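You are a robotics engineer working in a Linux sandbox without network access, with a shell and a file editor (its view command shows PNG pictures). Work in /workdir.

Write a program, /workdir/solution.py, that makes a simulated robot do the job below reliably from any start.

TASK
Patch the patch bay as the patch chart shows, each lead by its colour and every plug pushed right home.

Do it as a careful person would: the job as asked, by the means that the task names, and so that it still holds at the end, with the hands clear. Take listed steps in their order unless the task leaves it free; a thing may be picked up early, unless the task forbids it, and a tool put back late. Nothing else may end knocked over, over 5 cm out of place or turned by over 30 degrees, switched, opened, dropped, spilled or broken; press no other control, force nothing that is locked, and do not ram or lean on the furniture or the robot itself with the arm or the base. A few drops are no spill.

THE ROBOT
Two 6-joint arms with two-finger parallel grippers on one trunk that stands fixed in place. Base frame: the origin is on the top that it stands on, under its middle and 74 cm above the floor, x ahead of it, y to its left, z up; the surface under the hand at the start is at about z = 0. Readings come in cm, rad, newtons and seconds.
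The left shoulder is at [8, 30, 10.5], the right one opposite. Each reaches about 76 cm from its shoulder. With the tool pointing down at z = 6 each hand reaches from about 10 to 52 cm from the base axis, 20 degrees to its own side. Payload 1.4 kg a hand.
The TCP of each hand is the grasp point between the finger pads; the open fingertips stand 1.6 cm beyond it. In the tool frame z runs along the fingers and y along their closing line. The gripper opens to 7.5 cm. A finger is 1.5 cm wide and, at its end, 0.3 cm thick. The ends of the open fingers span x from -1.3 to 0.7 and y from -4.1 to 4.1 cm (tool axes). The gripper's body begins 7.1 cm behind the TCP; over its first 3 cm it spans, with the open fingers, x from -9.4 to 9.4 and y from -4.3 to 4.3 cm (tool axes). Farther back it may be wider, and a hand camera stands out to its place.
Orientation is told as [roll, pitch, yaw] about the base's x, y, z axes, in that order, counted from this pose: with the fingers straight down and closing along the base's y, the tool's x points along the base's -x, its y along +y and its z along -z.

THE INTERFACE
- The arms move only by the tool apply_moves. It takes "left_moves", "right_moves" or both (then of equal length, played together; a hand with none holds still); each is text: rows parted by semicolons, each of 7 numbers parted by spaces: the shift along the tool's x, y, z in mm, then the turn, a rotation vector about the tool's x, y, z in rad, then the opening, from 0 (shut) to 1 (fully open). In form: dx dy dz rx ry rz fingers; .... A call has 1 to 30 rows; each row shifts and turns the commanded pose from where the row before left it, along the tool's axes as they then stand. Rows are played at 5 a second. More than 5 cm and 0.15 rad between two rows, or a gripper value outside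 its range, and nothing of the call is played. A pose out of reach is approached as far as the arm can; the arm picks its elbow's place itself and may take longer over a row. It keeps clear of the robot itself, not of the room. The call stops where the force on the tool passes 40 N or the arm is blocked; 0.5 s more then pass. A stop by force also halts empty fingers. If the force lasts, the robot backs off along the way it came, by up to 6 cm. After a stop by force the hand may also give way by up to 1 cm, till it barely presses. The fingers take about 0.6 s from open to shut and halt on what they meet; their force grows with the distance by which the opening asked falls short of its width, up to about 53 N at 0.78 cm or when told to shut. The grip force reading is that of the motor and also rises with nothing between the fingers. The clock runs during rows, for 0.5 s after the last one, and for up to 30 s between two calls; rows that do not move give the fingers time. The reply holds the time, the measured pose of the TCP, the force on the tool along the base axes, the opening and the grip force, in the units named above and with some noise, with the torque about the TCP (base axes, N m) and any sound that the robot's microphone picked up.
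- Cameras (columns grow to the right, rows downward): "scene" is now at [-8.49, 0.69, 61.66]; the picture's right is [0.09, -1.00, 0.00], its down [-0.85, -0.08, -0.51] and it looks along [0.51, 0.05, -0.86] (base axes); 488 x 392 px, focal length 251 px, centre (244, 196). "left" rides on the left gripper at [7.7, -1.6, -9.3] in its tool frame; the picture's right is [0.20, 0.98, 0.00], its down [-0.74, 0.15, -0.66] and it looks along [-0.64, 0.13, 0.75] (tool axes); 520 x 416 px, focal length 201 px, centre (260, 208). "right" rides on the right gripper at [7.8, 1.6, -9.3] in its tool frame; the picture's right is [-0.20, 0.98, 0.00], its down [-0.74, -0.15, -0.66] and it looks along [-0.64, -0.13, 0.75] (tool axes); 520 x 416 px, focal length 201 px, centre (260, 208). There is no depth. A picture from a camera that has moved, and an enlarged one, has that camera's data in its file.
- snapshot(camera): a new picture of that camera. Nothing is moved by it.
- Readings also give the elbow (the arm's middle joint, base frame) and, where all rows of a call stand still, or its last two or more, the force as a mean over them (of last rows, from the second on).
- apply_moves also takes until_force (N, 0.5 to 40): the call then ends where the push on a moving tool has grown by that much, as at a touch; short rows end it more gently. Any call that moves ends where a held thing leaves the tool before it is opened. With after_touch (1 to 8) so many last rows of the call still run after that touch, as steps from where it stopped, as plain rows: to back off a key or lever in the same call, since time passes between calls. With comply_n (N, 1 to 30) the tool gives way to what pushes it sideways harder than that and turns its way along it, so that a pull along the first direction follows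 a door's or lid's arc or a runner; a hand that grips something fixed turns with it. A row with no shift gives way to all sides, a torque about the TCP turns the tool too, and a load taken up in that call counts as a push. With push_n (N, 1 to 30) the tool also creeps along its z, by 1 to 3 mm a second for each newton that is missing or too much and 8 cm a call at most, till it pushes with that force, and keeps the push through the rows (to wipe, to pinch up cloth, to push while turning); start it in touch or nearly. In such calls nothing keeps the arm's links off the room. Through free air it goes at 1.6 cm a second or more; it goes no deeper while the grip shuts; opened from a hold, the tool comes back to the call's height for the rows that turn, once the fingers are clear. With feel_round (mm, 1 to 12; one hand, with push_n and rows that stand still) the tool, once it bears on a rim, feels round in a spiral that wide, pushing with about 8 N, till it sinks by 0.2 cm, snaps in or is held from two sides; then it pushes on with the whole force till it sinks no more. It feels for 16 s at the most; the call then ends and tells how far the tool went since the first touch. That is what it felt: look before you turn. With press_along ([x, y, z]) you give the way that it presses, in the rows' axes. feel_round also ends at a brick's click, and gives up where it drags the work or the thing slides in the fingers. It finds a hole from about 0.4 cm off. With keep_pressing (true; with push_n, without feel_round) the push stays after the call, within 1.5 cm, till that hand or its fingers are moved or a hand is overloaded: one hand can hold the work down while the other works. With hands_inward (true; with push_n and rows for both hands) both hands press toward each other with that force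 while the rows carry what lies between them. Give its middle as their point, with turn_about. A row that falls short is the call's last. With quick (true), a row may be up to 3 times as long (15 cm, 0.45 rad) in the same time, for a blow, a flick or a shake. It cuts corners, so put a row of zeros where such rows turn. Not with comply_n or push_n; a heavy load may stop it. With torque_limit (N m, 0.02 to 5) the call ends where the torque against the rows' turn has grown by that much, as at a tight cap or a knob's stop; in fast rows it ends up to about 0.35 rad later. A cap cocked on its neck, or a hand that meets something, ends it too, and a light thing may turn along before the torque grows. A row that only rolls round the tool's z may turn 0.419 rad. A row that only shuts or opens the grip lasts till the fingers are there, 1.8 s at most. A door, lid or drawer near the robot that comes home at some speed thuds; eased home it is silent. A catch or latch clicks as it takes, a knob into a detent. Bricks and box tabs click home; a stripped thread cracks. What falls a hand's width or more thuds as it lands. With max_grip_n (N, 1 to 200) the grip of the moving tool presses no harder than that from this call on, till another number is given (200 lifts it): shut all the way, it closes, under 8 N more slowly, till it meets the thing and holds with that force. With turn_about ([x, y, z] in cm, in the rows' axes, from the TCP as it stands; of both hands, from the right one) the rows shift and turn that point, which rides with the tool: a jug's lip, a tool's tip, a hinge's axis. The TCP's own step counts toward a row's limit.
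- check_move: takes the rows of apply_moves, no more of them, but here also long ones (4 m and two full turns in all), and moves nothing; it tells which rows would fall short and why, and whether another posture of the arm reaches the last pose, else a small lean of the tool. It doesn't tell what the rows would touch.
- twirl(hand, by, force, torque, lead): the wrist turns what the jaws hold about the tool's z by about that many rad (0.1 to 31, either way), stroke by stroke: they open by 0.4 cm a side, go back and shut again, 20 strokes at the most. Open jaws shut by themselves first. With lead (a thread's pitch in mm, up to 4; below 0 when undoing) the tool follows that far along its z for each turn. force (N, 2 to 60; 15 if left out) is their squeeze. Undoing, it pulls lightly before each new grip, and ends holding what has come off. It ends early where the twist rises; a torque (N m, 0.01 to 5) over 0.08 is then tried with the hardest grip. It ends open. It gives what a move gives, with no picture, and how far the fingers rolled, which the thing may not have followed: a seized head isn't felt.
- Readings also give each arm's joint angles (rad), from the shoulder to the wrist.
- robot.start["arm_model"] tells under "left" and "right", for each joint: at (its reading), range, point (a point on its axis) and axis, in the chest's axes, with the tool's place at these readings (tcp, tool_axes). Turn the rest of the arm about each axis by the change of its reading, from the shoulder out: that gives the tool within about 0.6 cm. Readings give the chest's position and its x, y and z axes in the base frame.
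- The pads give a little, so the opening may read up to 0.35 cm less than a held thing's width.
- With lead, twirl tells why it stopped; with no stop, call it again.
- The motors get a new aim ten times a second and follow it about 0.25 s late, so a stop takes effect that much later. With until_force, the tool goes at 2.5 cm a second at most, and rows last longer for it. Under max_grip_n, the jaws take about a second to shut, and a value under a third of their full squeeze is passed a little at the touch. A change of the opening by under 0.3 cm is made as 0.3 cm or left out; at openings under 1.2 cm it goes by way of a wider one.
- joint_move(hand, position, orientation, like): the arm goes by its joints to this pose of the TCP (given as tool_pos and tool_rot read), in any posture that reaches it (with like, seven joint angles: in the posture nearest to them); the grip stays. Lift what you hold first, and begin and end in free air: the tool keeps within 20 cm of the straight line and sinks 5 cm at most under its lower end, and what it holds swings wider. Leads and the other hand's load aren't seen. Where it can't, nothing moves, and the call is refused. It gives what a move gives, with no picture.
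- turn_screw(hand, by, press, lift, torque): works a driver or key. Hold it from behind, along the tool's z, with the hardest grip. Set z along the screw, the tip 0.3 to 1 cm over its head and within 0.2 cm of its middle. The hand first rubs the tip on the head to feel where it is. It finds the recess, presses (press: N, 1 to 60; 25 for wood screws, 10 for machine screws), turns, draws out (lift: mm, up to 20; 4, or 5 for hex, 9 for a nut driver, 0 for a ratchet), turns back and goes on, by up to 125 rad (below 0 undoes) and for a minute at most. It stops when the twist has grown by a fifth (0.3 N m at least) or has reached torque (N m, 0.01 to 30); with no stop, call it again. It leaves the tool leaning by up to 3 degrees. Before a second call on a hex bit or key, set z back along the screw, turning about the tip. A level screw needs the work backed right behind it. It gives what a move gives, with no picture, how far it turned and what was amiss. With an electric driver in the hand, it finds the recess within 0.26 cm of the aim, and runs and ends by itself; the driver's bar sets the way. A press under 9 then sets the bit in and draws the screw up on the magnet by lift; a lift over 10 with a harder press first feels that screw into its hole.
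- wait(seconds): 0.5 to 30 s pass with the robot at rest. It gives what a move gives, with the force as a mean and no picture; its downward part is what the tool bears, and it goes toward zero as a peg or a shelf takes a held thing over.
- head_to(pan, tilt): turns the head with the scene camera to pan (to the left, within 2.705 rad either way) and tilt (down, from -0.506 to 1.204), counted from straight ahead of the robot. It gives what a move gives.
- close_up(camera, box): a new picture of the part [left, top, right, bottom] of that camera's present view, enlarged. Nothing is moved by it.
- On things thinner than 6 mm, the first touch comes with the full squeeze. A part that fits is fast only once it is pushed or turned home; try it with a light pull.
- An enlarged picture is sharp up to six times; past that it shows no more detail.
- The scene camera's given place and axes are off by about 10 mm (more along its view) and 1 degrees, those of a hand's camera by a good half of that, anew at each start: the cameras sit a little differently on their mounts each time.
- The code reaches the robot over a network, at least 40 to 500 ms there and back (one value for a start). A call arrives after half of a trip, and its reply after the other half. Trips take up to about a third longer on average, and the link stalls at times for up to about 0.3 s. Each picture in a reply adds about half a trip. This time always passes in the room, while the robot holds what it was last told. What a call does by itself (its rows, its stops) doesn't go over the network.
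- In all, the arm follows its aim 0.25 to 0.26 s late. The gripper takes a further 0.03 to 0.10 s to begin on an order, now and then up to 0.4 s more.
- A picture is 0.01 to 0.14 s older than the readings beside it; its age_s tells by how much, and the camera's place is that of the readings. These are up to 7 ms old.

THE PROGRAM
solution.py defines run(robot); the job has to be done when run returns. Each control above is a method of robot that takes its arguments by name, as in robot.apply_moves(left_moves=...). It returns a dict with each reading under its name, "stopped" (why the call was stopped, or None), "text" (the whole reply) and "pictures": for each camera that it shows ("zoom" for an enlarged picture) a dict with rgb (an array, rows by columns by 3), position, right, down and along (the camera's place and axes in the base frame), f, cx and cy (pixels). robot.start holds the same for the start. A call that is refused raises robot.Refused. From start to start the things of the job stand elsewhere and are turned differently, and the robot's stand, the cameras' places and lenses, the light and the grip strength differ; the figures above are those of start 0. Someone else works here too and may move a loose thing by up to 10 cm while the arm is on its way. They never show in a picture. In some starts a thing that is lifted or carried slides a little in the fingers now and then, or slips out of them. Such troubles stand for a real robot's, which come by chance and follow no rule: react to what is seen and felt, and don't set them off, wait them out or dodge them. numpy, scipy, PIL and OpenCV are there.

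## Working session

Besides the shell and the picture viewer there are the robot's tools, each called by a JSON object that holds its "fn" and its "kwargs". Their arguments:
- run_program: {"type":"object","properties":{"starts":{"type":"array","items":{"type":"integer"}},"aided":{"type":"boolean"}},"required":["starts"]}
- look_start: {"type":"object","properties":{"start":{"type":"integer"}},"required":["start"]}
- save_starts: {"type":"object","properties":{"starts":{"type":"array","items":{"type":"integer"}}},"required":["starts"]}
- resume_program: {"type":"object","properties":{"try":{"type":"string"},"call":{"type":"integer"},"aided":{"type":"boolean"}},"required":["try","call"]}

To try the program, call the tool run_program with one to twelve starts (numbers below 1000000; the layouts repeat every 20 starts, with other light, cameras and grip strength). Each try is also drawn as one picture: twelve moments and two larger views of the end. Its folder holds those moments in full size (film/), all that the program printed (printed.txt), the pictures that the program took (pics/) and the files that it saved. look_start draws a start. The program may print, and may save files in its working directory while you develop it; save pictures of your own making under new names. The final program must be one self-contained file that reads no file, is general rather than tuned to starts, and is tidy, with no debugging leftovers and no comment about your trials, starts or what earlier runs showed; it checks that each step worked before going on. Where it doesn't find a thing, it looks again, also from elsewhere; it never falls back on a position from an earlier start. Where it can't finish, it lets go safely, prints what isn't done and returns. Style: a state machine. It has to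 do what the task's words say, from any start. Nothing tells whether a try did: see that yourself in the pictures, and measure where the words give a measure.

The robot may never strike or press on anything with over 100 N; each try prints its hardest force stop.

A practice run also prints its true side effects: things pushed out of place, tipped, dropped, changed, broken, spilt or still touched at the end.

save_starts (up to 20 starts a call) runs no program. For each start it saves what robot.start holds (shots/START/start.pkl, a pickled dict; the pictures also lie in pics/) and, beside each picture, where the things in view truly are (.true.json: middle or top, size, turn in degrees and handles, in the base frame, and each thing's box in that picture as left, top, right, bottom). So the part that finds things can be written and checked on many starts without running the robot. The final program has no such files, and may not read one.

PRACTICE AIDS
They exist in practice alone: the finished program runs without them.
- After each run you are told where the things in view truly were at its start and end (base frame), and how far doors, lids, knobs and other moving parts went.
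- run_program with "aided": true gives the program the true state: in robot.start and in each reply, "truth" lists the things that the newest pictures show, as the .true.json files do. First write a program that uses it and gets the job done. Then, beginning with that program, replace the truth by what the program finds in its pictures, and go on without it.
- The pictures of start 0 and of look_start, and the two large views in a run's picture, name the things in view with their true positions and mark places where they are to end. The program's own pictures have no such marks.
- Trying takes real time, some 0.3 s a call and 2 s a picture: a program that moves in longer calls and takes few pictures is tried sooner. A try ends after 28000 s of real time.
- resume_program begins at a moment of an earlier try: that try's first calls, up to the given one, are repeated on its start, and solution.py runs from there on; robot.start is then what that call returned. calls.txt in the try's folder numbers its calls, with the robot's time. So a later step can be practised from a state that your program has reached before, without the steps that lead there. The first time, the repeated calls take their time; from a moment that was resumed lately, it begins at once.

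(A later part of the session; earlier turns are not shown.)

{"fn": "run_program", "kwargs": {"starts": [304,305,306,307,308,309,310,311,312,313]}}

```text
start 304: the program ran to its end; ended at 1329 s after 934 calls; force stops 1, the hardest at 40 N; side effects: none; picture: runs/047_start304/film.png
truly, at the start (base frame, cm): red lead middle [51.0, 15.5, 4.2]; red plug middle [42.3, 20.6, 0.7], turned -103.0 degrees; red plug middle [40.5, 14.9, 0.7], turned -93.0 degrees; blue lead middle [32.4, 17.4, 0.5]; blue plug middle [20.9, 17.7, 0.7], turned -83.0 degrees; blue plug middle [21.2, 14.8, 0.7], turned -86.0 degrees; yellow lead middle [28.1, -18.5, 0.3]; yellow plug middle [17.0, -21.9, 0.7], turned -62.0 degrees; yellow plug middle [19.1, -25.8, 0.7], turned -62.0 degrees; green lead middle [34.5, -36.9, 0.3]; green plug middle [23.4, -33.6, 0.7], turned -96.0 degrees; green plug middle [22.9, -37.9, 0.7], turned -96.0 degrees; white lead middle [33.1, 22.5, 0.3]; white plug middle [23.7, 29.3, 0.7], turned -115.0 degrees; white plug middle [21.8, 25.4, 0.7], turned -114.0 degrees; tailpiece middle [43.1, -44.0, 0.7], turned -90.0 degrees
truly, at the end (base frame, cm): red lead middle [36.0, 0.2, 9.2]; red plug middle [31.5, -3.1, 6.4], turned 104.0 degrees; red plug middle [37.8, 4.0, 6.5], turned 178.0 degrees; blue lead middle [36.8, 4.1, 9.3]; blue plug middle [32.8, 4.8, 6.4], turned 43.0 degrees; blue plug middle [37.1, 0.0, 6.4], turned 94.0 degrees; yellow lead middle [35.5, -8.7, 10.0]; yellow plug middle [30.1, -11.0, 6.4], turned -28.0 degrees; yellow plug middle [36.4, -3.9, 6.4], turned 7.0 degrees; green lead middle [35.4, -6.3, 10.4]; green plug middle [35.1, -11.8, 6.4], turned -170.0 degrees; green plug middle [32.2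, 0.9, 6.4], turned 52.0 degrees; white lead middle [31.7, -12.5, 9.2]; white plug middle [34.4, -15.7, 6.4], turned 111.0 degrees; white plug middle [30.8, -7.0, 6.4], turned -102.0 degrees; guitar bridge middle [30.5, -44.0, 0.7], turned -90.0 degrees
Chart (back jack, front jack): {'red': (1, 3), 'blue': (2, 1), 'yellow': (3, 5), 'green': (5, 2), 'white': (6, 4)}
PICK: the right hand hasn't got the yellow plug: its fingers are 0.0 cm apart
PICK: the right hand hasn't got the yellow plug: its fingers are 0.0 cm apart
PICK: a move was cut short: out of reach
APPROACH: the yellow plug isn't where it was seen
PULL: the blue plug doesn't go home
PULL: the green plug doesn't go home
All leads are patched.

start 305: the program ran to its end; ended at 1396 s after 949 calls; force stops 1, the hardest at 40 N; side effects: none; picture: runs/047_start305/film.png
truly, at the start (base frame, cm): red lead middle [28.5, 12.4, 0.3]; red plug middle [17.9, 17.3, 0.7], turned -104.0 degrees; red plug middle [16.9, 12.9, 0.8], turned -105.0 degrees; blue lead middle [42.8, 20.2, 0.4]; blue plug middle [33.4, 27.0, 0.7], turned -115.0 degrees; blue plug middle [31.5, 23.0, 0.7], turned -115.0 degrees; yellow lead middle [24.8, -18.7, 0.3]; yellow plug middle [13.2, -19.9, 0.7], turned -73.0 degrees; yellow plug middle [14.5, -24.1, 0.7], turned -73.0 degrees; green lead middle [27.8, -32.6, 0.3]; green plug middle [16.2, -31.9, 0.7], turned -83.0 degrees; white lead middle [34.0, 28.0, 0.3]; white plug middle [24.4, 34.5, 0.7], turned -113.0 degrees; white plug middle [22.7, 30.4, 0.7], turned -113.0 degrees; tailpiece middle [38.1, -44.0, 0.7], turned -90.0 degrees; guitar bridge middle [25.5, -44.0, 0.7], turned -90.0 degrees
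truly, at the end (base frame, cm): red lead middle [32.8, 4.3, 9.0]; red plug middle [27.9, 0.2, 6.4], turned 108.0 degrees; red plug middle [33.1, 8.1, 6.4], turned -156.0 degrees; blue lead middle [30.5, 5.3, 8.6]; blue plug middle [33.0, 4.1, 6.4], turned 138.0 degrees; blue plug middle [28.1, 8.2, 6.4], turned -150.0 degrees; yellow lead middle [28.5, -4.2, 9.4]; yellow plug middle [33.0, 0.1, 6.4], turned 3.0 degrees; yellow plug middle [27.8, -7.8, 6.4], turned 84.0 degrees; green lead middle [32.9, -0.4, 8.9]; green plug middle [28.0, 4.2, 6.5], turned 26.0 degrees; green plug middle [32.8, -7.9, 6.4], turned 46.0 degrees; white lead middle [34.4, -6.9, 9.5]; white plug middle [32.7, -11.9, 6.4], turned 111.0 degrees; white plug middle [27.9, -3.8, 6.4], turned -157.0 degrees; guitar bridge middle [25.5, -44.0, 0.7], turned -90.0 degrees
Chart (back jack, front jack): {'red': (1, 3), 'blue': (2, 1), 'yellow': (3, 5), 'green': (5, 2), 'white': (6, 4)}
STRETCH: the loose plug is too near the other hand
PICK: the yellow plug isn't under the hand
PICK: the yellow plug isn't under the hand
PICK: the right hand hasn't got the yellow plug: its fingers are 0.0 cm apart
PULL: the green plug doesn't go home
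PICK: the yellow plug isn't under the hand
All leads are patched.

start 306: the program ran to its end; ended at 1305 s after 836 calls; force stops 0; side effects: none; picture: runs/047_start306/film.png
truly, at the start (base frame, cm): red lead middle [39.4, 30.5, 0.4]; red plug middle [28.3, 33.1, 0.7], turned -94.0 degrees; red plug middle [27.7, 28.8, 0.7], turned -92.0 degrees; blue lead middle [40.5, 35.7, 0.5]; blue plug middle [30.5, 41.9, 0.7], turned -111.0 degrees; blue plug middle [29.1, 37.7, 0.7], turned -110.0 degrees; yellow lead middle [32.0, -6.7, 0.3]; yellow plug middle [20.5, -8.4, 0.7], turned -71.0 degrees; yellow plug middle [21.9, -12.5, 0.7], turned -71.0 degrees; green lead middle [38.7, -24.8, 0.3]; green plug middle [28.5, -19.7, 0.7], turned -110.0 degrees; green plug middle [27.0, -23.8, 0.7], turned -110.0 degrees; white lead middle [33.1, 44.9, 0.3]; white plug middle [22.7, 50.2, 0.7], turned -106.0 degrees; tailpiece middle [38.1, -29.0, 0.7], turned -90.0 degrees; pickup ring middle [37.7, -35.3, 0.5], turned -90.0 degrees
truly, at the end (base frame, cm): red lead middle [25.6, 13.2, 9.9]; red plug middle [24.3, 20.7, 6.4], turned 62.0 degrees; red plug middle [21.5, 11.7, 6.4], turned -5.0 degrees; blue lead middle [21.2, 16.9, 13.7]; blue plug middle [19.5, 19.5, 6.4], turned 44.0 degrees; blue plug middle [25.3, 16.9, 6.4], turned -116.0 degrees; yellow lead middle [28.3, 8.7, 10.7]; yellow plug middle [23.5, 4.0, 6.4], turned 99.0 degrees; yellow plug middle [26.4, 13.0, 6.4], turned 78.0 degrees; green lead middle [26.8, 10.9, 9.6]; green plug middle [28.4, 5.2, 6.4], turned -137.0 degrees; green plug middle [20.5, 15.6, 6.4], turned 59.0 degrees; white lead middle [25.6, 3.4, 8.7]; white plug middle [22.5, 7.9, 6.4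], turned 86.0 degrees; white plug middle [29.4, 1.4, 6.4], turned 127.0 degrees; guitar bridge middle [25.5, -29.0, 0.7], turned -90.0 degrees
Chart (back jack, front jack): {'red': (1, 3), 'blue': (2, 1), 'yellow': (3, 5), 'green': (5, 2), 'white': (6, 4)}
APPROACH: the blue plug isn't where it was seen
APPROACH: the blue plug isn't where it was seen
APPROACH: the blue plug isn't where it was seen
APPROACH: the blue plug isn't where it was seen
APPROACH: the blue plug isn't where it was seen
All leads are patched.

start 307: the program ran to its end; ended at 1387 s after 1045 calls; force stops 0; side effects: none; picture: runs/047_start307/film.png
truly, at the start (base frame, cm): red lead middle [29.3, 14.7, 0.3]; red plug middle [18.7, 15.2, 0.7], turned -97.0 degrees; red plug middle [18.1, 10.8, 0.7], turned -97.0 degrees; blue lead middle [34.9, 29.8, 0.3]; blue plug middle [23.8, 33.1, 0.7], turned -95.0 degrees; blue plug middle [23.3, 28.7, 0.7], turned -96.0 degrees; yellow lead middle [31.4, -15.4, 0.3]; yellow plug middle [22.6, -7.5, 0.7], turned -110.0 degrees; yellow plug middle [21.1, -11.6, 0.7], turned -110.0 degrees; green lead middle [50.6, -25.6, 0.3]; green plug middle [39.0, -25.4, 0.7], turned -80.0 degrees; green plug middle [39.8, -29.7, 0.7], turned -80.0 degrees; white lead middle [29.3, 40.8, 0.3]; tailpiece middle [43.1, -39.0, 0.7], turned -90.0 degrees; guitar bridge middle [30.5, -39.0, 0.7], turned -90.0 degrees; pickup ring middle [42.7, -45.3, 0.5], turned -90.0 degrees
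truly, at the end (base frame, cm): red lead middle [38.4, 5.7, 9.8]; red plug middle [43.2, 9.6, 6.4], turned 35.0 degrees; red plug middle [36.3, 3.1, 6.4], turned -156.0 degrees; blue lead middle [44.0, 12.1, 12.3]; blue plug middle [42.2, 5.7, 6.4], turned -17.0 degrees; blue plug middle [38.3, 10.8, 6.4], turned 26.0 degrees; yellow lead middle [39.7, -1.7, 9.1]; yellow plug middle [41.2, 1.8, 6.5], turned 111.0 degrees; yellow plug middle [34.3, -4.7, 6.4], turned 51.0 degrees; green lead middle [37.8, -0.9, 9.4]; green plug middle [39.2, -5.9, 6.4], turned -106.0 degrees; green plug middle [37.3, 6.9, 6.6], turned 48.0 degrees; white lead middle [36.4, -6.1, 9.0]; white plug middle [38.2, -9.8, 6.4], turned 91.0 degrees; white plug middle [35.3, -0.8, 6.4], turned -150.0 degrees; guitar bridge middle [30.5, -39.0, 0.7], turned -90.0 degrees
Chart (back jack, front jack): {'red': (1, 3), 'blue': (2, 1), 'yellow': (3, 5), 'green': (5, 2), 'white': (6, 4)}
TAKE: the left hand doesn't get round the red plug
TAKE: the left hand doesn't get round the red plug
TAKE: the left hand doesn't get round the red plug
PULL: the green plug doesn't go home
PULL: the white plug doesn't go home
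PULL: the white plug doesn't go home
All leads are patched.

start 308: the program ran to its end; ended at 1734 s after 845 calls; force stops 1, the hardest at 40 N; side effects: none; picture: runs/047_start308/film.png
truly, at the start (base frame, cm): red lead middle [46.2, 27.2, 0.6]; red plug middle [39.2, 26.7, 0.7], turned -83.0 degrees; red plug middle [39.7, 22.4, 0.7], turned -83.0 degrees; blue lead middle [33.8, 29.0, 0.3]; blue plug middle [22.6, 30.2, 0.7], turned -92.0 degrees; blue plug middle [22.4, 25.8, 0.7], turned -92.0 degrees; yellow lead middle [50.9, -23.9, 0.6]; yellow plug middle [41.9, -17.2, 0.8], turned 48.0 degrees; yellow plug middle [39.7, -22.4, 0.7], turned 86.0 degrees; green lead middle [45.0, -32.7, 0.3]; green plug middle [33.4, -31.0, 0.7], turned -88.0 degrees; green plug middle [33.8, -35.4, 0.7], turned -88.0 degrees; white lead middle [32.2, 37.8, 0.3]; white plug middle [20.6, 37.1, 0.7], turned -97.0 degrees; tailpiece middle [43.1, -39.0, 0.7], turned -90.0 degrees; guitar bridge middle [30.5, -39.0, 0.7], turned -90.0 degrees
truly, at the end (base frame, cm): red lead middle [37.7, 7.4, 11.3]; red plug middle [34.5, 2.8, 6.4], turned 86.0 degrees; red plug middle [37.8, 11.6, 6.4], turned 49.0 degrees; blue lead middle [36.4, 9.7, 8.6]; blue plug middle [38.6, 7.7, 6.4], turned -164.0 degrees; blue plug middle [32.9, 10.7, 6.4], turned -161.0 degrees; yellow lead middle [39.6, -0.6, 9.0]; yellow plug middle [36.0, -5.1, 6.4], turned -136.0 degrees; yellow plug middle [39.4, 3.8, 6.4], turned -110.0 degrees; green lead middle [38.8, 2.3, 8.9]; green plug middle [40.9, -4.1, 6.4], turned -120.0 degrees; green plug middle [33.7, 6.7, 6.4], turned 84.0 degrees; white lead middle [37.7, -5.5, 9.3]; white plug middle [41.7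, -8.0, 6.4], turned 122.0 degrees; white plug middle [35.2, -1.1, 6.4], turned -118.0 degrees; guitar bridge middle [30.5, -39.0, 0.7], turned -90.0 degrees
Chart (back jack, front jack): {'red': (1, 3), 'blue': (2, 1), 'yellow': (3, 5), 'green': (5, 2), 'white': (6, 4)}
TAKE: the right hand doesn't get round the blue plug
TAKE: the right hand doesn't get round the blue plug
TAKE: the right hand doesn't get round the blue plug
STRETCH: the loose plug is too near the other hand
STRETCH: the loose plug is too near the other hand
STRETCH: the loose plug is too near the other hand
APPROACH: the red plug lies where the right hand cannot take it
All leads are patched.

start 309: the program ran to its end; ended at 263 s after 173 calls; force stops 3, the hardest at 46 N; side effects: none; picture: runs/047_start309/film.png
truly, at the start (base frame, cm): red lead middle [34.7, 25.9, 0.3]; red plug middle [23.6, 29.3, 0.7], turned -96.0 degrees; red plug middle [23.1, 24.9, 0.7], turned -96.0 degrees; blue lead middle [44.9, 32.6, 0.3]; blue plug middle [34.7, 38.1, 0.7], turned -107.0 degrees; blue plug middle [33.4, 33.9, 0.7], turned -107.0 degrees; yellow lead middle [33.5, -14.5, 0.3]; yellow plug middle [22.3, -11.2, 0.7], turned -96.0 degrees; yellow plug middle [21.9, -15.6, 0.7], turned -96.0 degrees; green lead middle [47.1, -22.3, 0.3]; green plug middle [35.7, -21.2, 0.7], turned -68.0 degrees; green plug middle [37.3, -25.3, 0.7], turned -68.0 degrees; white lead middle [40.2, 46.4, 0.3]; white plug middle [28.8, 48.9, 0.7], turned -91.0 degrees; white plug middle [28.7, 44.5, 0.7], turned -91.0 degrees; tailpiece middle [43.1, -34.0, 0.7], turned -90.0 degrees
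truly, at the end (base frame, cm): red lead middle [34.7, 25.9, 0.3]; red plug middle [23.6, 29.3, 0.7], turned -96.0 degrees; red plug middle [23.1, 24.9, 0.7], turned -96.0 degrees; blue lead middle [44.9, 32.6, 0.3]; blue plug middle [34.7, 38.1, 0.7], turned -107.0 degrees; blue plug middle [33.4, 33.9, 0.7], turned -107.0 degrees; yellow lead middle [22.6, 1.0, 13.4]; yellow plug middle [20.5, -3.8, 7.0], turned 23.0 degrees; yellow plug middle [20.8, -0.7, 8.5], turned -180.0 degrees; green lead middle [47.1, -22.3, 0.3]; green plug middle [35.7, -21.2, 0.7], turned -68.0 degrees; green plug middle [37.3, -25.3, 0.7], turned -68.0 degrees; white lead middle [40.2, 46.4, 0.3]; white plug middle [28.8, 48.9, 0.7], turned -91.0 degrees; white plug middle [28.7, 44.5, 0.7], turned -91.0 degrees; guitar bridge middle [30.5, -34.0, 0.7], turned -90.0 degrees
Chart (back jack, front jack): {'red': (1, 3), 'blue': (2, 1), 'yellow': (3, 5), 'green': (5, 2), 'white': (6, 4)}
ENTER: the yellow plug has left the fingers
TAKE: a move was cut short: stopped in row 2 (left hand): the force on the tool passed its limit at 46 N (the readings are from after the stop) (hand on the other arm); the commanded pose is now the measured one
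DRAW: a move was cut short: stopped in row 12 (left hand): the arm was blocked; the commanded pose is now the measured one
DRAW: something holds the left hand back
DRAW: something holds the left hand back
RECOVER: something holds the left hand back
SURVEY: the bay isn't in view
SURVEY: the bay isn't in view
SURVEY: the bay isn't in view
SURVEY: the bay isn't in view
SURVEY: the bay isn't in view
Not done: red in back jack 1, red in front jack 3, blue in back jack 2, blue in front jack 1, yellow in back jack 3, yellow in front jack 5, green in back jack 5, green in front jack 2, white in back jack 6, white in front jack 4

start 310: the program ran to its end; ended at 994 s after 600 calls; force stops 2, the hardest at 40 N; side effects: none; picture: runs/047_start310/film.png
truly, at the start (base frame, cm): red lead middle [46.1, 25.8, 0.5]; red plug middle [38.9, 23.5, 0.7], turned -72.0 degrees; red plug middle [40.2, 19.3, 0.7], turned -72.0 degrees; blue lead middle [36.6, 28.6, 0.3]; blue plug middle [25.8, 32.8, 0.7], turned -100.0 degrees; blue plug middle [25.0, 28.5, 0.7], turned -100.0 degrees; yellow lead middle [51.0, -19.5, 0.3]; yellow plug middle [39.5, -17.6, 0.7], turned -89.0 degrees; yellow plug middle [39.6, -22.0, 0.7], turned -89.0 degrees; green lead middle [31.2, -25.0, 0.3]; green plug middle [21.0, -19.5, 0.7], turned -107.0 degrees; green plug middle [19.7, -23.7, 0.7], turned -107.0 degrees; white lead middle [28.4, 46.1, 0.3]; tailpiece middle [43.1, -39.0, 0.7], turned -90.0 degrees; guitar bridge middle [30.5, -39.0, 0.7], turned -90.0 degrees; pickup ring middle [42.7, -45.3, 0.5], turned -90.0 degrees
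truly, at the end (base frame, cm): red lead middle [34.2, 5.1, 9.0]; red plug middle [28.4, 3.0, 6.4], turned 91.0 degrees; red plug middle [34.2, 10.4, 6.4], turned -142.0 degrees; blue lead middle [36.2, 10.7, 12.0]; blue plug middle [33.7, 6.4, 6.4], turned 144.0 degrees; blue plug middle [29.2, 11.0, 6.4], turned -32.0 degrees; yellow lead middle [30.6, -1.8, 8.6]; yellow plug middle [27.5, -5.0, 6.4], turned -76.0 degrees; yellow plug middle [33.3, 2.5, 6.4], turned 55.0 degrees; green lead middle [30.9, 1.5, 8.9]; green plug middle [32.5, -5.5, 6.4], turned -65.0 degrees; green plug middle [28.8, 7.0, 6.4], turned 79.0 degrees; white lead middle [32.8, -8.3, 9.4]; white plug middle [27.9, -1.0, 6.5], turned 42.0 degrees; white plug middle [32.1, -9.5, 6.4], turned 87.0 degrees; guitar bridge middle [30.5, -39.0, 0.7], turned -90.0 degrees
Chart (back jack, front jack): {'red': (1, 3), 'blue': (2, 1), 'yellow': (3, 5), 'green': (5, 2), 'white': (6, 4)}
All leads are patched.

start 311: the program ran to its end; ended at 1703 s after 1080 calls; force stops 1, the hardest at 40 N; side effects: none; picture: runs/047_start311/film.png
truly, at the start (base frame, cm): red lead middle [47.5, 21.9, 0.3]; red plug middle [37.2, 24.0, 0.7], turned -94.0 degrees; red plug middle [36.9, 19.6, 0.7], turned -94.0 degrees; blue lead middle [50.3, 30.4, 0.3]; blue plug middle [38.9, 33.1, 0.7], turned -92.0 degrees; blue plug middle [38.8, 28.7, 0.7], turned -92.0 degrees; yellow lead middle [44.9, -20.2, 0.3]; yellow plug middle [33.9, -18.4, 0.7], turned -90.0 degrees; yellow plug middle [33.9, -22.8, 0.7], turned -90.0 degrees; green lead middle [47.5, -35.2, 0.3]; green plug middle [38.5, -28.3, 0.7], turned -122.0 degrees; green plug middle [36.2, -32.0, 0.7], turned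 -122.0 degrees; white lead middle [27.4, 26.3, 0.3]; white plug middle [16.4, 30.1, 0.7], turned -98.0 degrees; white plug middle [15.8, 25.7, 0.7], turned -98.0 degrees; tailpiece middle [43.1, -39.0, 0.7], turned -90.0 degrees
truly, at the end (base frame, cm): red lead middle [34.7, 4.3, 9.3]; red plug middle [29.7, 3.2, 6.4], turned 90.0 degrees; red plug middle [36.8, 9.3, 6.4], turned -85.0 degrees; blue lead middle [33.4, 7.2, 8.2]; blue plug middle [35.6, 5.5, 6.4], turned 107.0 degrees; blue plug middle [32.0, 10.8, 6.4], turned -60.0 degrees; yellow lead middle [35.0, -2.0, 9.0]; yellow plug middle [27.3, -4.5, 6.4], turned -130.0 degrees; yellow plug middle [34.5, 1.7, 6.4], turned 52.0 degrees; green lead middle [31.0, 0.1, 9.7]; green plug middle [32.1, -5.9, 6.4], turned 27.0 degrees; green plug middle [30.9, 7.0, 6.4], turned -70.0 degrees; white lead middle [30.9, -5.1, 9.4]; white plug middle [31.0, -9.8, 6.4], turned 95.0 degrees; white plug middle [28.5, -0.7, 6.4], turned -173.0 degrees; guitar bridge middle [30.5, -39.0, 0.7], turned -90.0 degrees
Chart (back jack, front jack): {'red': (1, 3), 'blue': (2, 1), 'yellow': (3, 5), 'green': (5, 2), 'white': (6, 4)}
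APPROACH: the yellow plug isn't where it was seen
APPROACH: the yellow plug isn't where it was seen
PULL: the yellow plug doesn't go home
ENTER: the yellow plug has left the fingers
STRETCH: the loose plug is too near the other hand
STRETCH: the loose plug is too near the other hand
OFFER: there is no room to hand the plug over
OFFER: there is no room to hand the plug over
OFFER: there is no room to hand the plug over
OFFER: there is no room to hand the plug over
OFFER: there is no room to hand the plug over
OFFER: there is no room to hand the plug over
OFFER: there is no room to hand the plug over
OFFER: there is no room to hand the plug over
OFFER: there is no room to hand the plug over
OFFER: there is no room to hand the plug over
PICK: a move was cut short: out of reach
APPROACH: the white plug lies where the left hand cannot take it
APPROACH: the white plug lies where the left hand cannot take it
All leads are patched.

start 312: the program ran to its end; ended at 1042 s after 692 calls; force stops 1, the hardest at 40 N; side effects: none; picture: runs/047_start312/film.png
truly, at the start (base frame, cm): red lead middle [43.8, 22.4, 0.3]; red plug middle [32.8, 25.1, 0.7], turned -93.0 degrees; red plug middle [32.6, 20.7, 0.7], turned -93.0 degrees; blue lead middle [27.3, 34.7, 0.4]; blue plug middle [16.6, 29.8, 0.7], turned -53.0 degrees; blue plug middle [19.4, 26.3, 0.7], turned -55.0 degrees; yellow lead middle [44.0, -18.7, 0.3]; yellow plug middle [32.6, -17.2, 0.7], turned -70.0 degrees; yellow plug middle [34.1, -21.3, 0.7], turned -70.0 degrees; green lead middle [31.8, -26.2, 0.3]; green plug middle [20.6, -23.1, 0.7], turned -94.0 degrees; green plug middle [20.3, -27.5, 0.7], turned -94.0 degrees; white lead middle [29.6, 34.7, 0.6]; tailpiece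 middle [43.1, -39.0, 0.7], turned -90.0 degrees; guitar bridge middle [30.5, -39.0, 0.7], turned -90.0 degrees; pickup ring middle [42.7, -45.3, 0.5], turned -90.0 degrees
truly, at the end (base frame, cm): red lead middle [38.0, 7.0, 10.3]; red plug middle [31.6, 4.2, 6.4], turned 113.0 degrees; red plug middle [35.8, 12.5, 6.4], turned -178.0 degrees; blue lead middle [34.5, 13.0, 9.3]; blue plug middle [30.8, 12.1, 6.4], turned 24.0 degrees; blue plug middle [36.2, 8.6, 6.4], turned 108.0 degrees; yellow lead middle [39.0, 0.6, 9.2]; yellow plug middle [32.3, -3.9, 6.4], turned -5.0 degrees; yellow plug middle [36.5, 4.6, 6.4], turned 77.0 degrees; green lead middle [34.8, 3.5, 11.9]; green plug middle [31.2, 8.1, 6.4], turned 93.0 degrees; green plug middle [37.3, -3.4, 6.4], turned 118.0 degrees; white lead middle [33.6, -4.5, 9.3]; white plug middle [37.6, -7.4, 6.4], turned -61.0 degrees; white plug middle [31.9, 0.1, 6.4], turned -168.0 degrees; guitar bridge middle [30.5, -39.0, 0.7], turned -90.0 degrees
Chart (back jack, front jack): {'red': (1, 3), 'blue': (2, 1), 'yellow': (3, 5), 'green': (5, 2), 'white': (6, 4)}
STRETCH: the loose plug is too near the other hand
APPROACH: a move was cut short: out of reach
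All leads are patched.

start 313: the program ran to its end; ended at 1402 s after 1046 calls; force stops 2, the hardest at 40 N; side effects: none; picture: runs/047_start313/film.png
truly, at the start (base frame, cm): red lead middle [52.8, 15.9, 0.3]; red plug middle [43.6, 23.0, 0.7], turned -117.0 degrees; red plug middle [41.6, 19.1, 0.7], turned -117.0 degrees; blue lead middle [33.7, 28.6, 0.3]; blue plug middle [22.2, 30.2, 0.7], turned -87.0 degrees; blue plug middle [22.4, 25.8, 0.7], turned -87.0 degrees; yellow lead middle [43.3, -21.1, 0.3]; yellow plug middle [34.9, -17.9, 0.7], turned -125.0 degrees; yellow plug middle [32.4, -21.5, 0.7], turned -125.0 degrees; green lead middle [29.2, -33.6, 0.3]; green plug middle [21.0, -25.6, 0.7], turned -127.0 degrees; green plug middle [18.3, -29.1, 0.7], turned -127.0 degrees; white lead middle [34.4, 38.1, 0.3]; white plug middle [22.9, 36.7, 0.7], turned -94.0 degrees; tailpiece middle [43.1, -39.0, 0.7], turned -90.0 degrees; guitar bridge middle [30.5, -39.0, 0.7], turned -90.0 degrees
truly, at the end (base frame, cm): red lead middle [27.7, 7.5, 8.6]; red plug middle [26.6, 3.5, 6.4], turned 106.0 degrees; red plug middle [31.8, 11.4, 6.5], turned 171.0 degrees; blue lead middle [31.0, 6.6, 13.2]; blue plug middle [31.7, 7.4, 6.4], turned 113.0 degrees; blue plug middle [26.8, 11.5, 6.4], turned -177.0 degrees; yellow lead middle [27.4, 0.6, 9.8]; yellow plug middle [26.3, -4.5, 6.4], turned 57.0 degrees; yellow plug middle [31.6, 3.4, 6.4], turned 57.0 degrees; green lead middle [29.9, 0.7, 8.8]; green plug middle [26.7, 7.5, 6.4], turned 69.0 degrees; green plug middle [31.3, -4.6, 6.4], turned 26.0 degrees; white lead middle [28.8, -3.7, 13.9]; white plug middle [31.2, -8.6, 6.4], turned 91.0 degrees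; white plug middle [26.5, -0.4, 6.5], turned -111.0 degrees; guitar bridge middle [30.5, -39.0, 0.7], turned -90.0 degrees
Chart (back jack, front jack): {'red': (1, 3), 'blue': (2, 1), 'yellow': (3, 5), 'green': (5, 2), 'white': (6, 4)}
PULL: the red plug doesn't go home
APPROACH: a move was cut short: out of reach
ENTER: the white plug doesn't find its jack
ENTER: the white plug doesn't find its jack
All leads are patched.
```

View /workdir/runs/047_start309/film.png

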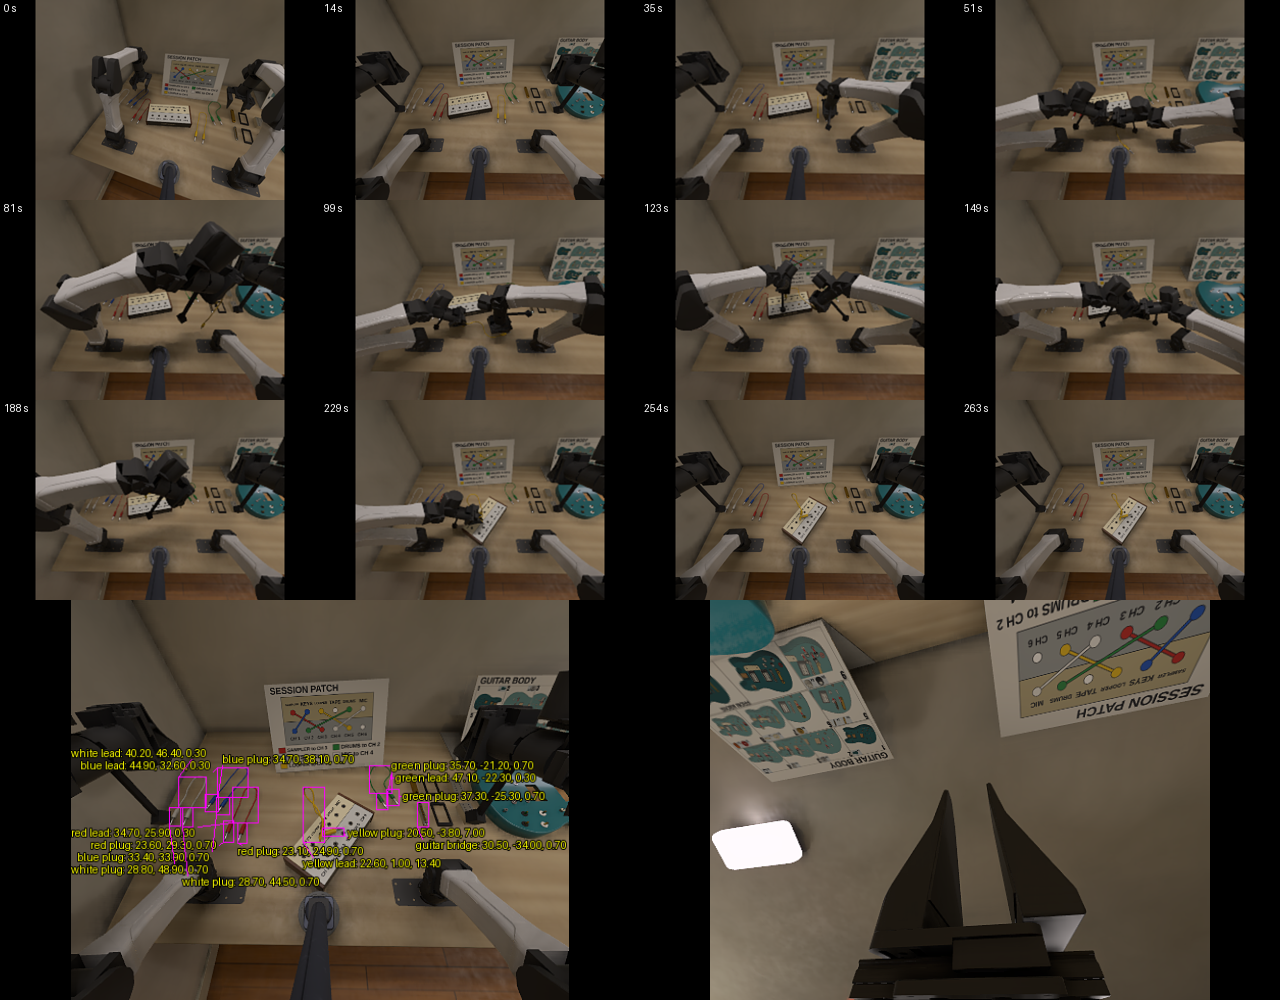

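```bash
cd /workdir; ls runs/047_start309 runs/047_start309/pics | grep -v json | tr '\n' ' '; echo; sed -n 40,173p runs/047_start309/calls.txt | tr '\n' ';'
```

```text
runs/047_start309: calls.txt film film.png pics printed.txt solution.py  runs/047_start309/pics: 000_left.png 000_right.png 000_scene.png 004_zoom.png 007_zoom.png 011_zoom.png 014_zoom.png 016_scene.png 017_scene.png 018_zoom.png 019_zoom.png 020_zoom.png 021_zoom.png 022_zoom.png 026_right.png 029_zoom.png 042_zoom.png 044_zoom.png 047_zoom.png 049_zoom.png 057_zoom.png 067_zoom.png 068_zoom.png 073_right.png 075_zoom.png 081_zoom.png 083_left.png 085_zoom.png 086_zoom.png 089_zoom.png 090_zoom.png 092_zoom.png 094_zoom.png 111_zoom.png 113_zoom.png 115_zoom.png 117_zoom.png 131_zoom.png 134_zoom.png 136_zoom.png 138_zoom.png 145_zoom.png 179_zoom.png 180_scene.png 181_zoom.png 184_zoom.png 185_scene.png 186_zoom.png 189_zoom.png 190_scene.png 191_zoom.png 194_zoom.png 195_scene.png 196_zoom.png 199_zoom.png 200_scene.png 201_zoom.png 
40 53.1 s apply_moves;41 53.1 s close_up;42 60.0 s apply_moves;43 61.1 s apply_moves;44 62.7 s apply_moves;45 62.8 s check_move;46 68.3 s apply_moves;47 68.4 s close_up;48 72.2 s apply_moves;49 74.6 s apply_moves;50 77.0 s apply_moves;51 78.5 s apply_moves;52 81.3 s apply_moves;53 87.8 s apply_moves;54 87.9 s close_up;55 88.0 s close_up;56 92.9 s check_move;57 98.7 s apply_moves;58 98.8 s snapshot;59 100.5 s apply_moves;60 100.5 s close_up;61 103.8 s apply_moves;62 105.0 s apply_moves;63 106.1 s apply_moves;64 110.4 s apply_moves;65 110.5 s close_up;66 111.3 s snapshot;67 113.9 s apply_moves;68 114.0 s close_up;69 115.0 s close_up;70 117.1 s apply_moves;71 117.1 s close_up;72 118.0 s close_up;73 119.5 s apply_moves;74 119.5 s close_up;75 121.6 s apply_moves;76 121.7 s close_up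;77 123.3 s apply_moves;78 124.1 s apply_moves;79 124.8 s apply_moves;80 126.0 s apply_moves;81 127.4 s apply_moves;82 127.4 s check_move;83 131.2 s apply_moves;84 131.4 s check_move;85 132.6 s apply_moves;86 132.7 s check_move;87 135.4 s apply_moves;88 135.5 s check_move;89 140.0 s apply_moves;90 140.1 s close_up;91 142.5 s apply_moves;92 142.6 s close_up;93 144.8 s apply_moves;94 144.9 s close_up;95 147.1 s apply_moves;96 147.1 s close_up;97 149.1 s apply_moves;98 149.9 s apply_moves;99 151.0 s apply_moves;100 152.4 s apply_moves;101 152.5 s check_move;102 157.1 s apply_moves;103 157.8 s apply_moves;104 158.1 s check_move;105 159.6 s apply_moves;106 159.7 s check_move;107 164.7 s apply_moves;108 164.7 s close_up;109 167.4 s apply_moves;110 167.4 s close_up;111 169.9 s apply_moves;112 170.0 s close_up;113 172.1 s apply_moves;114 172.2 s close_up;115 174.6 s apply_moves;116 175.8 s apply_moves;117 177.3 s apply_moves;118 177.4 s check_move;119 182.9 s apply_moves;120 183.0 s close_up;121 186.0 s apply_moves;122 188.4 s apply_moves;123 190.8 s apply_moves;124 194.2 s apply_moves;125 195.0 s apply_moves;126 195.7 s apply_moves;127 197.5 s apply_moves;128 200.3 s apply_moves;129 206.8 s apply_moves;130 208.2 s apply_moves;131 209.1 s apply_moves;132 209.9 s apply_moves;133 212.6 s apply_moves;134 214.9 s apply_moves;135 217.3 s apply_moves;136 219.7 s apply_moves;137 222.6 s apply_moves;138 229.2 s apply_moves;139 230.9 s apply_moves;140 231.7 s apply_moves;141 232.4 s apply_moves;142 232.7 s check_move;143 238.2 s apply_moves;144 239.6 s apply_moves;145 240.7 s apply_moves;146 242.1 s apply_moves;147 242.2 s check_move;148 247.5 s apply_moves;149 247.6 s close_up;150 248.0 s snapshot;151 248.8 s close_up;152 249.9 s apply_moves;153 250.7 s apply_moves;154 250.7 s close_up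;155 251.2 s snapshot;156 252.0 s close_up;157 253.1 s apply_moves;158 253.9 s apply_moves;159 253.9 s close_up;160 254.4 s snapshot;161 255.2 s close_up;162 256.3 s apply_moves;163 257.1 s apply_moves;164 257.1 s close_up;165 257.6 s snapshot;166 258.4 s close_up;167 259.4 s apply_moves;168 260.2 s apply_moves;169 260.2 s close_up;170 260.6 s snapshot;171 261.4 s close_up;172 262.4 s apply_moves;173 263.1 s apply_moves;
```

```bash
cd /workdir && rm -f v/a.png; P=runs/047_start309/pics; python3 mt.py v/a.png 4 0.85 $P/081_zoom.png $P/083_left.png $P/085_zoom.png $P/086_zoom.png $P/089_zoom.png $P/090_zoom.png $P/092_zoom.png $P/094_zoom.png $P/111_zoom.png $P/117_zoom.png $P/145_zoom.png $P/181_zoom.png; sed -n 1,60p src/h_eyes.py; cat src/d_bay.py
```

```text
# ---------------------------------------------------------------- looking

HEAD_TILT = 0.95
DOTS_Z, BOARD_LEAN = 13.5, 0.45                     # the height of the chart's lower dots, and its board's lean in rad
ALL_ROUND = heading(np.arange(0, 360, 7.5))
HELD_AXES = heading(np.arange(10, 60, 7))[:, [1, 2, 0]]    # how a plug can lie between the pads
FINGER_TIP = np.array([0.45, 0.12, FINGER_END])     # the corner that the camera sees, beyond half the gap


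def level_pose(pose):
    return Pose(np.array([*pose.p[:2], PANEL_Z]), about_z(bearing(pose.R[:, 0])))


def fan(axis, about, degrees):
    return turn(np.radians(degrees)[:, None] * about) @ axis


class Head:
    """The scene camera, set level by the bay's panel."""

    def __init__(self, link, tilt):
        self.link = link
        link.robot.head_to(pan=0.0, tilt=tilt)
        picture = link.picture('scene')
        self.tone = white_balance(picture)
        self.lens = View(picture, self.tone)
        self.shift, self.rotation = np.zeros(3), np.eye(3)

    def look(self, points=None, margin=0, pixels=None):
        if points is not None:
            pixels = self.lens.project(points)
        box = None if pixels is None else zoom_box(self.lens, pixels, margin)
        return View(self.link.picture('scene', box), self.tone).move(self.shift, self.rotation)

    def look_at_bay(self, bay):
        corners = np.array([[x, y, 0] for x in (-9, 9) for y in (-16, 16)])
        return self.look(bay.p + corners @ bay.R.T)

    def find_bay(self, print_, patches, last=None):
        """The panel's pose and the view that shows it."""
        for anew in (last is None, True):
            if anew:
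                poses = [Pose(np.array([32, 0, PANEL_Z]), about_z(a)) for a in range(-45, 46, 3)]
                last = search_panel(self.look(), print_, poses, 16)[0]
            view = self.look_at_bay(last)
            poses = [Pose(last.p, about_z(a) @ last.R) for a in (-3, 0, 3)]
            panel, worth = locate_panel(view, print_, poses, 6, (2, 0.03), patches)
            note('scene bay', panel.p, round(bearing(panel.R[:, 0]), 1), round(worth, 1))  #DBG
            if worth > 6:
                return panel, view
        raise Setback("the bay isn't in view")

    def set_level(self, panel):
        self.rotation = turn_onto(panel.R[:, 2], UP)
        middle = self.lens.eye + self.rotation @ (panel.p - self.lens.eye)
        self.shift = UP * (PANEL_Z - middle[2])
        self.lens.move(self.shift, self.rotation)
        return level_pose(Pose(middle, self.rotation @ panel.R))

    def read_chart(self):
# ---------------------------------------------------------------- the bay

PRINT_HALF, PRINT_SCALE = np.array([7.5, 14.5]), 16
# Patches of the panel that are matched one by one, as (x, y, half height, half width): jacks, then labels.
JACK_PATCHES = [(x, y, 1.0, 1.0) for x, y, _ in JACKS.reshape(-1, 3)]
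LABEL_PATCHES = [(x + 2.0 * np.sign(x), y, 0.875, 1.875) for x, y, _ in JACKS.reshape(-1, 3)]


def plane_points(half, scale):
    """The points of a plane that the pixels of its top view show: rows run along -x, columns along -y."""
    x, y = (h - (np.arange(round(2 * h * scale)) + 0.5) / scale for h in half)
    return np.dstack([*np.meshgrid(x, y, indexing='ij'), np.zeros((len(x), len(y)))])


def top_view(view, image, pose, half, scale):
    """An image resampled on a plane, and where the picture covers it."""
    points = pose.p + plane_points(half, scale) @ pose.R.T
    return sample(image, view.project(points)), view.shows(points)


def blank_print():
    """A stand-in for the panel's print: a light plate with dark jacks."""
    points = plane_points(PRINT_HALF, PRINT_SCALE)
    away = np.linalg.norm(points[:, :, None] - JACKS.reshape(-1, 3), axis=-1).min(axis=-1)
    outside = np.any(np.abs(points[..., :2]) > BAY_HALF - [0, 0.9], axis=-1)
    return cv2.GaussianBlur((-0.8 * (away < 0.62) - 1.0 * (away < 0.35) - 0.8 * outside).astype(np.float32), (0, 0), 1)


def detail(image, scale):
    """The marks of a top view, without its shading, at four pixels a cm."""
    marks = np.clip(image - cv2.GaussianBlur(image, (0, 0), 0.9 * scale), -0.5, 0.15)
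    marks = cv2.GaussianBlur(marks, (0, 0), 0.2 * scale) - cv2.GaussianBlur(marks, (0, 0), 0.9 * scale)
    return cv2.resize(marks, None, fx=4 / scale, fy=4 / scale, interpolation=cv2.INTER_AREA)


def search_panel(view, print_, poses, reach):
    """Rough poses of the panel, best first: each given pose, shifted in its plane to where it fits."""
    wanted = detail(print_, PRINT_SCALE)
    found = []
    for pose in poses:
        flat, covered = top_view(view, view.grey, pose, PRINT_HALF + reach, 8)
        fit = cv2.matchTemplate(detail(flat, 8) * covered[::2, ::2], wanted, cv2.TM_CCORR)
        shift = reach - np.array(np.unravel_index(fit.argmax(), fit.shape)) / 4
        found.append((fit.max(), Pose(pose.p + pose.R[:, :2] @ shift, pose.R)))
    return [pose for _, pose in sorted(found, key=lambda item: -item[0])]


def match_patches(view, print_, patches, pose, reach):
    """Points of the panel, the pixels that show them and how well they match."""
    flat, covered = top_view(view, view.grey, pose, PRINT_HALF + reach, PRINT_SCALE)
    slack = round(reach * PRINT_SCALE)
    points, seen, worths = [], [], []
    for x, y, *half in patches:
        top, left = np.round((PRINT_HALF - [x, y] - half) * PRINT_SCALE).astype(int)
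        rows, columns = np.round(2 * np.array(half) * PRINT_SCALE).astype(int)
        window = np.s_[top:top + rows + 2 * slack, left:left + columns + 2 * slack]
        if covered[window].mean() < 0.85:
            continue
        fit = cv2.matchTemplate(flat[window], print_[top:top + rows, left:left + columns], cv2.TM_CCOEFF_NORMED)
        i, j = np.unravel_index(fit.argmax(), fit.shape)
        if fit[i, j] > 0.55 and 0 < min(i, j) and max(i, j) < 2 * slack:
            fine = [0.5 * (a - c) / (a - 2 * b + c - 1e-9) for a, b, c in (fit[i - 1:i + 2, j], fit[i, j - 1:j + 2])]
            points.append([x, y, 0])
            seen.append([*([x, y] + (slack - np.add((i, j), fine)) / PRINT_SCALE), 0])
            worths.append(fit[i, j])
    seen = pose.p + np.reshape(seen, (-1, 3)) @ pose.R.T
    return np.reshape(points, (-1, 3)), view.project(seen), np.array(worths)


def fit_panel(view, print_, patches, guess, doubt):
    """The panel's pose and the summed worth of the patches that agree with it."""
    def pose(x):
        return Pose(guess.p + x[:3], turn(x[3:]) @ guess.R)

    def misses(x):
        return view.project(pose(x).p + points @ pose(x).R.T) - pixels

    def residuals(x):
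        return np.r_[(2.5 * weights * np.arctan(misses(x) / noise)).ravel(), x / np.repeat(doubt, 3)]

    x = np.zeros(6)
    for reach in (1.25, 0.75, 0.375, 0.375):
        points, pixels, worths = match_patches(view, print_, patches, pose(x), reach)
        if len(points) < 2:
            return guess, 0.0
        weights = ramp(worths, 0.4, 0.85)[:, None]
        scale = view.f / np.linalg.norm(pose(x).p + points @ pose(x).R.T - view.eye, axis=1, keepdims=True)
        for noise in (0.5 * reach * scale, 0.16 * reach * scale):
            x = least_squares(residuals, x, x_scale=np.repeat([1, 0.05], 3), max_nfev=20).x
    agree = np.linalg.norm(misses(x) / scale, axis=1) < 0.08
    return pose(x), float(worths[agree].sum())


def locate_panel(view, print_, poses, reach, doubt, patches=JACK_PATCHES + LABEL_PATCHES):
    fits = [fit_panel(view, print_, patches, guess, doubt) for guess in search_panel(view, print_, poses, reach)[:3]]
    return max(fits, key=lambda fit: fit[1])


def ends_seen(view, panel):
    """At how many of its two ends the light plate is seen to meet its dark cheek. A fit that is a jack off has none."""
    lines = np.array([[[(x, side * (BAY_HALF[1] - inward), 0) for x in range(-6, 7)] for inward in (1.6, 0.45)] for side in (1, -1)])
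    points = panel.p + lines @ panel.R.T
    plate, cheek = np.moveaxis(sample(view.grey, view.project(points)), 1, 0)
    contrasts = (plate - cheek) * view.shows(points).all(axis=1)
    return ramp(np.percentile(contrasts, 60, axis=1), 0.3, 0.8).sum()
```

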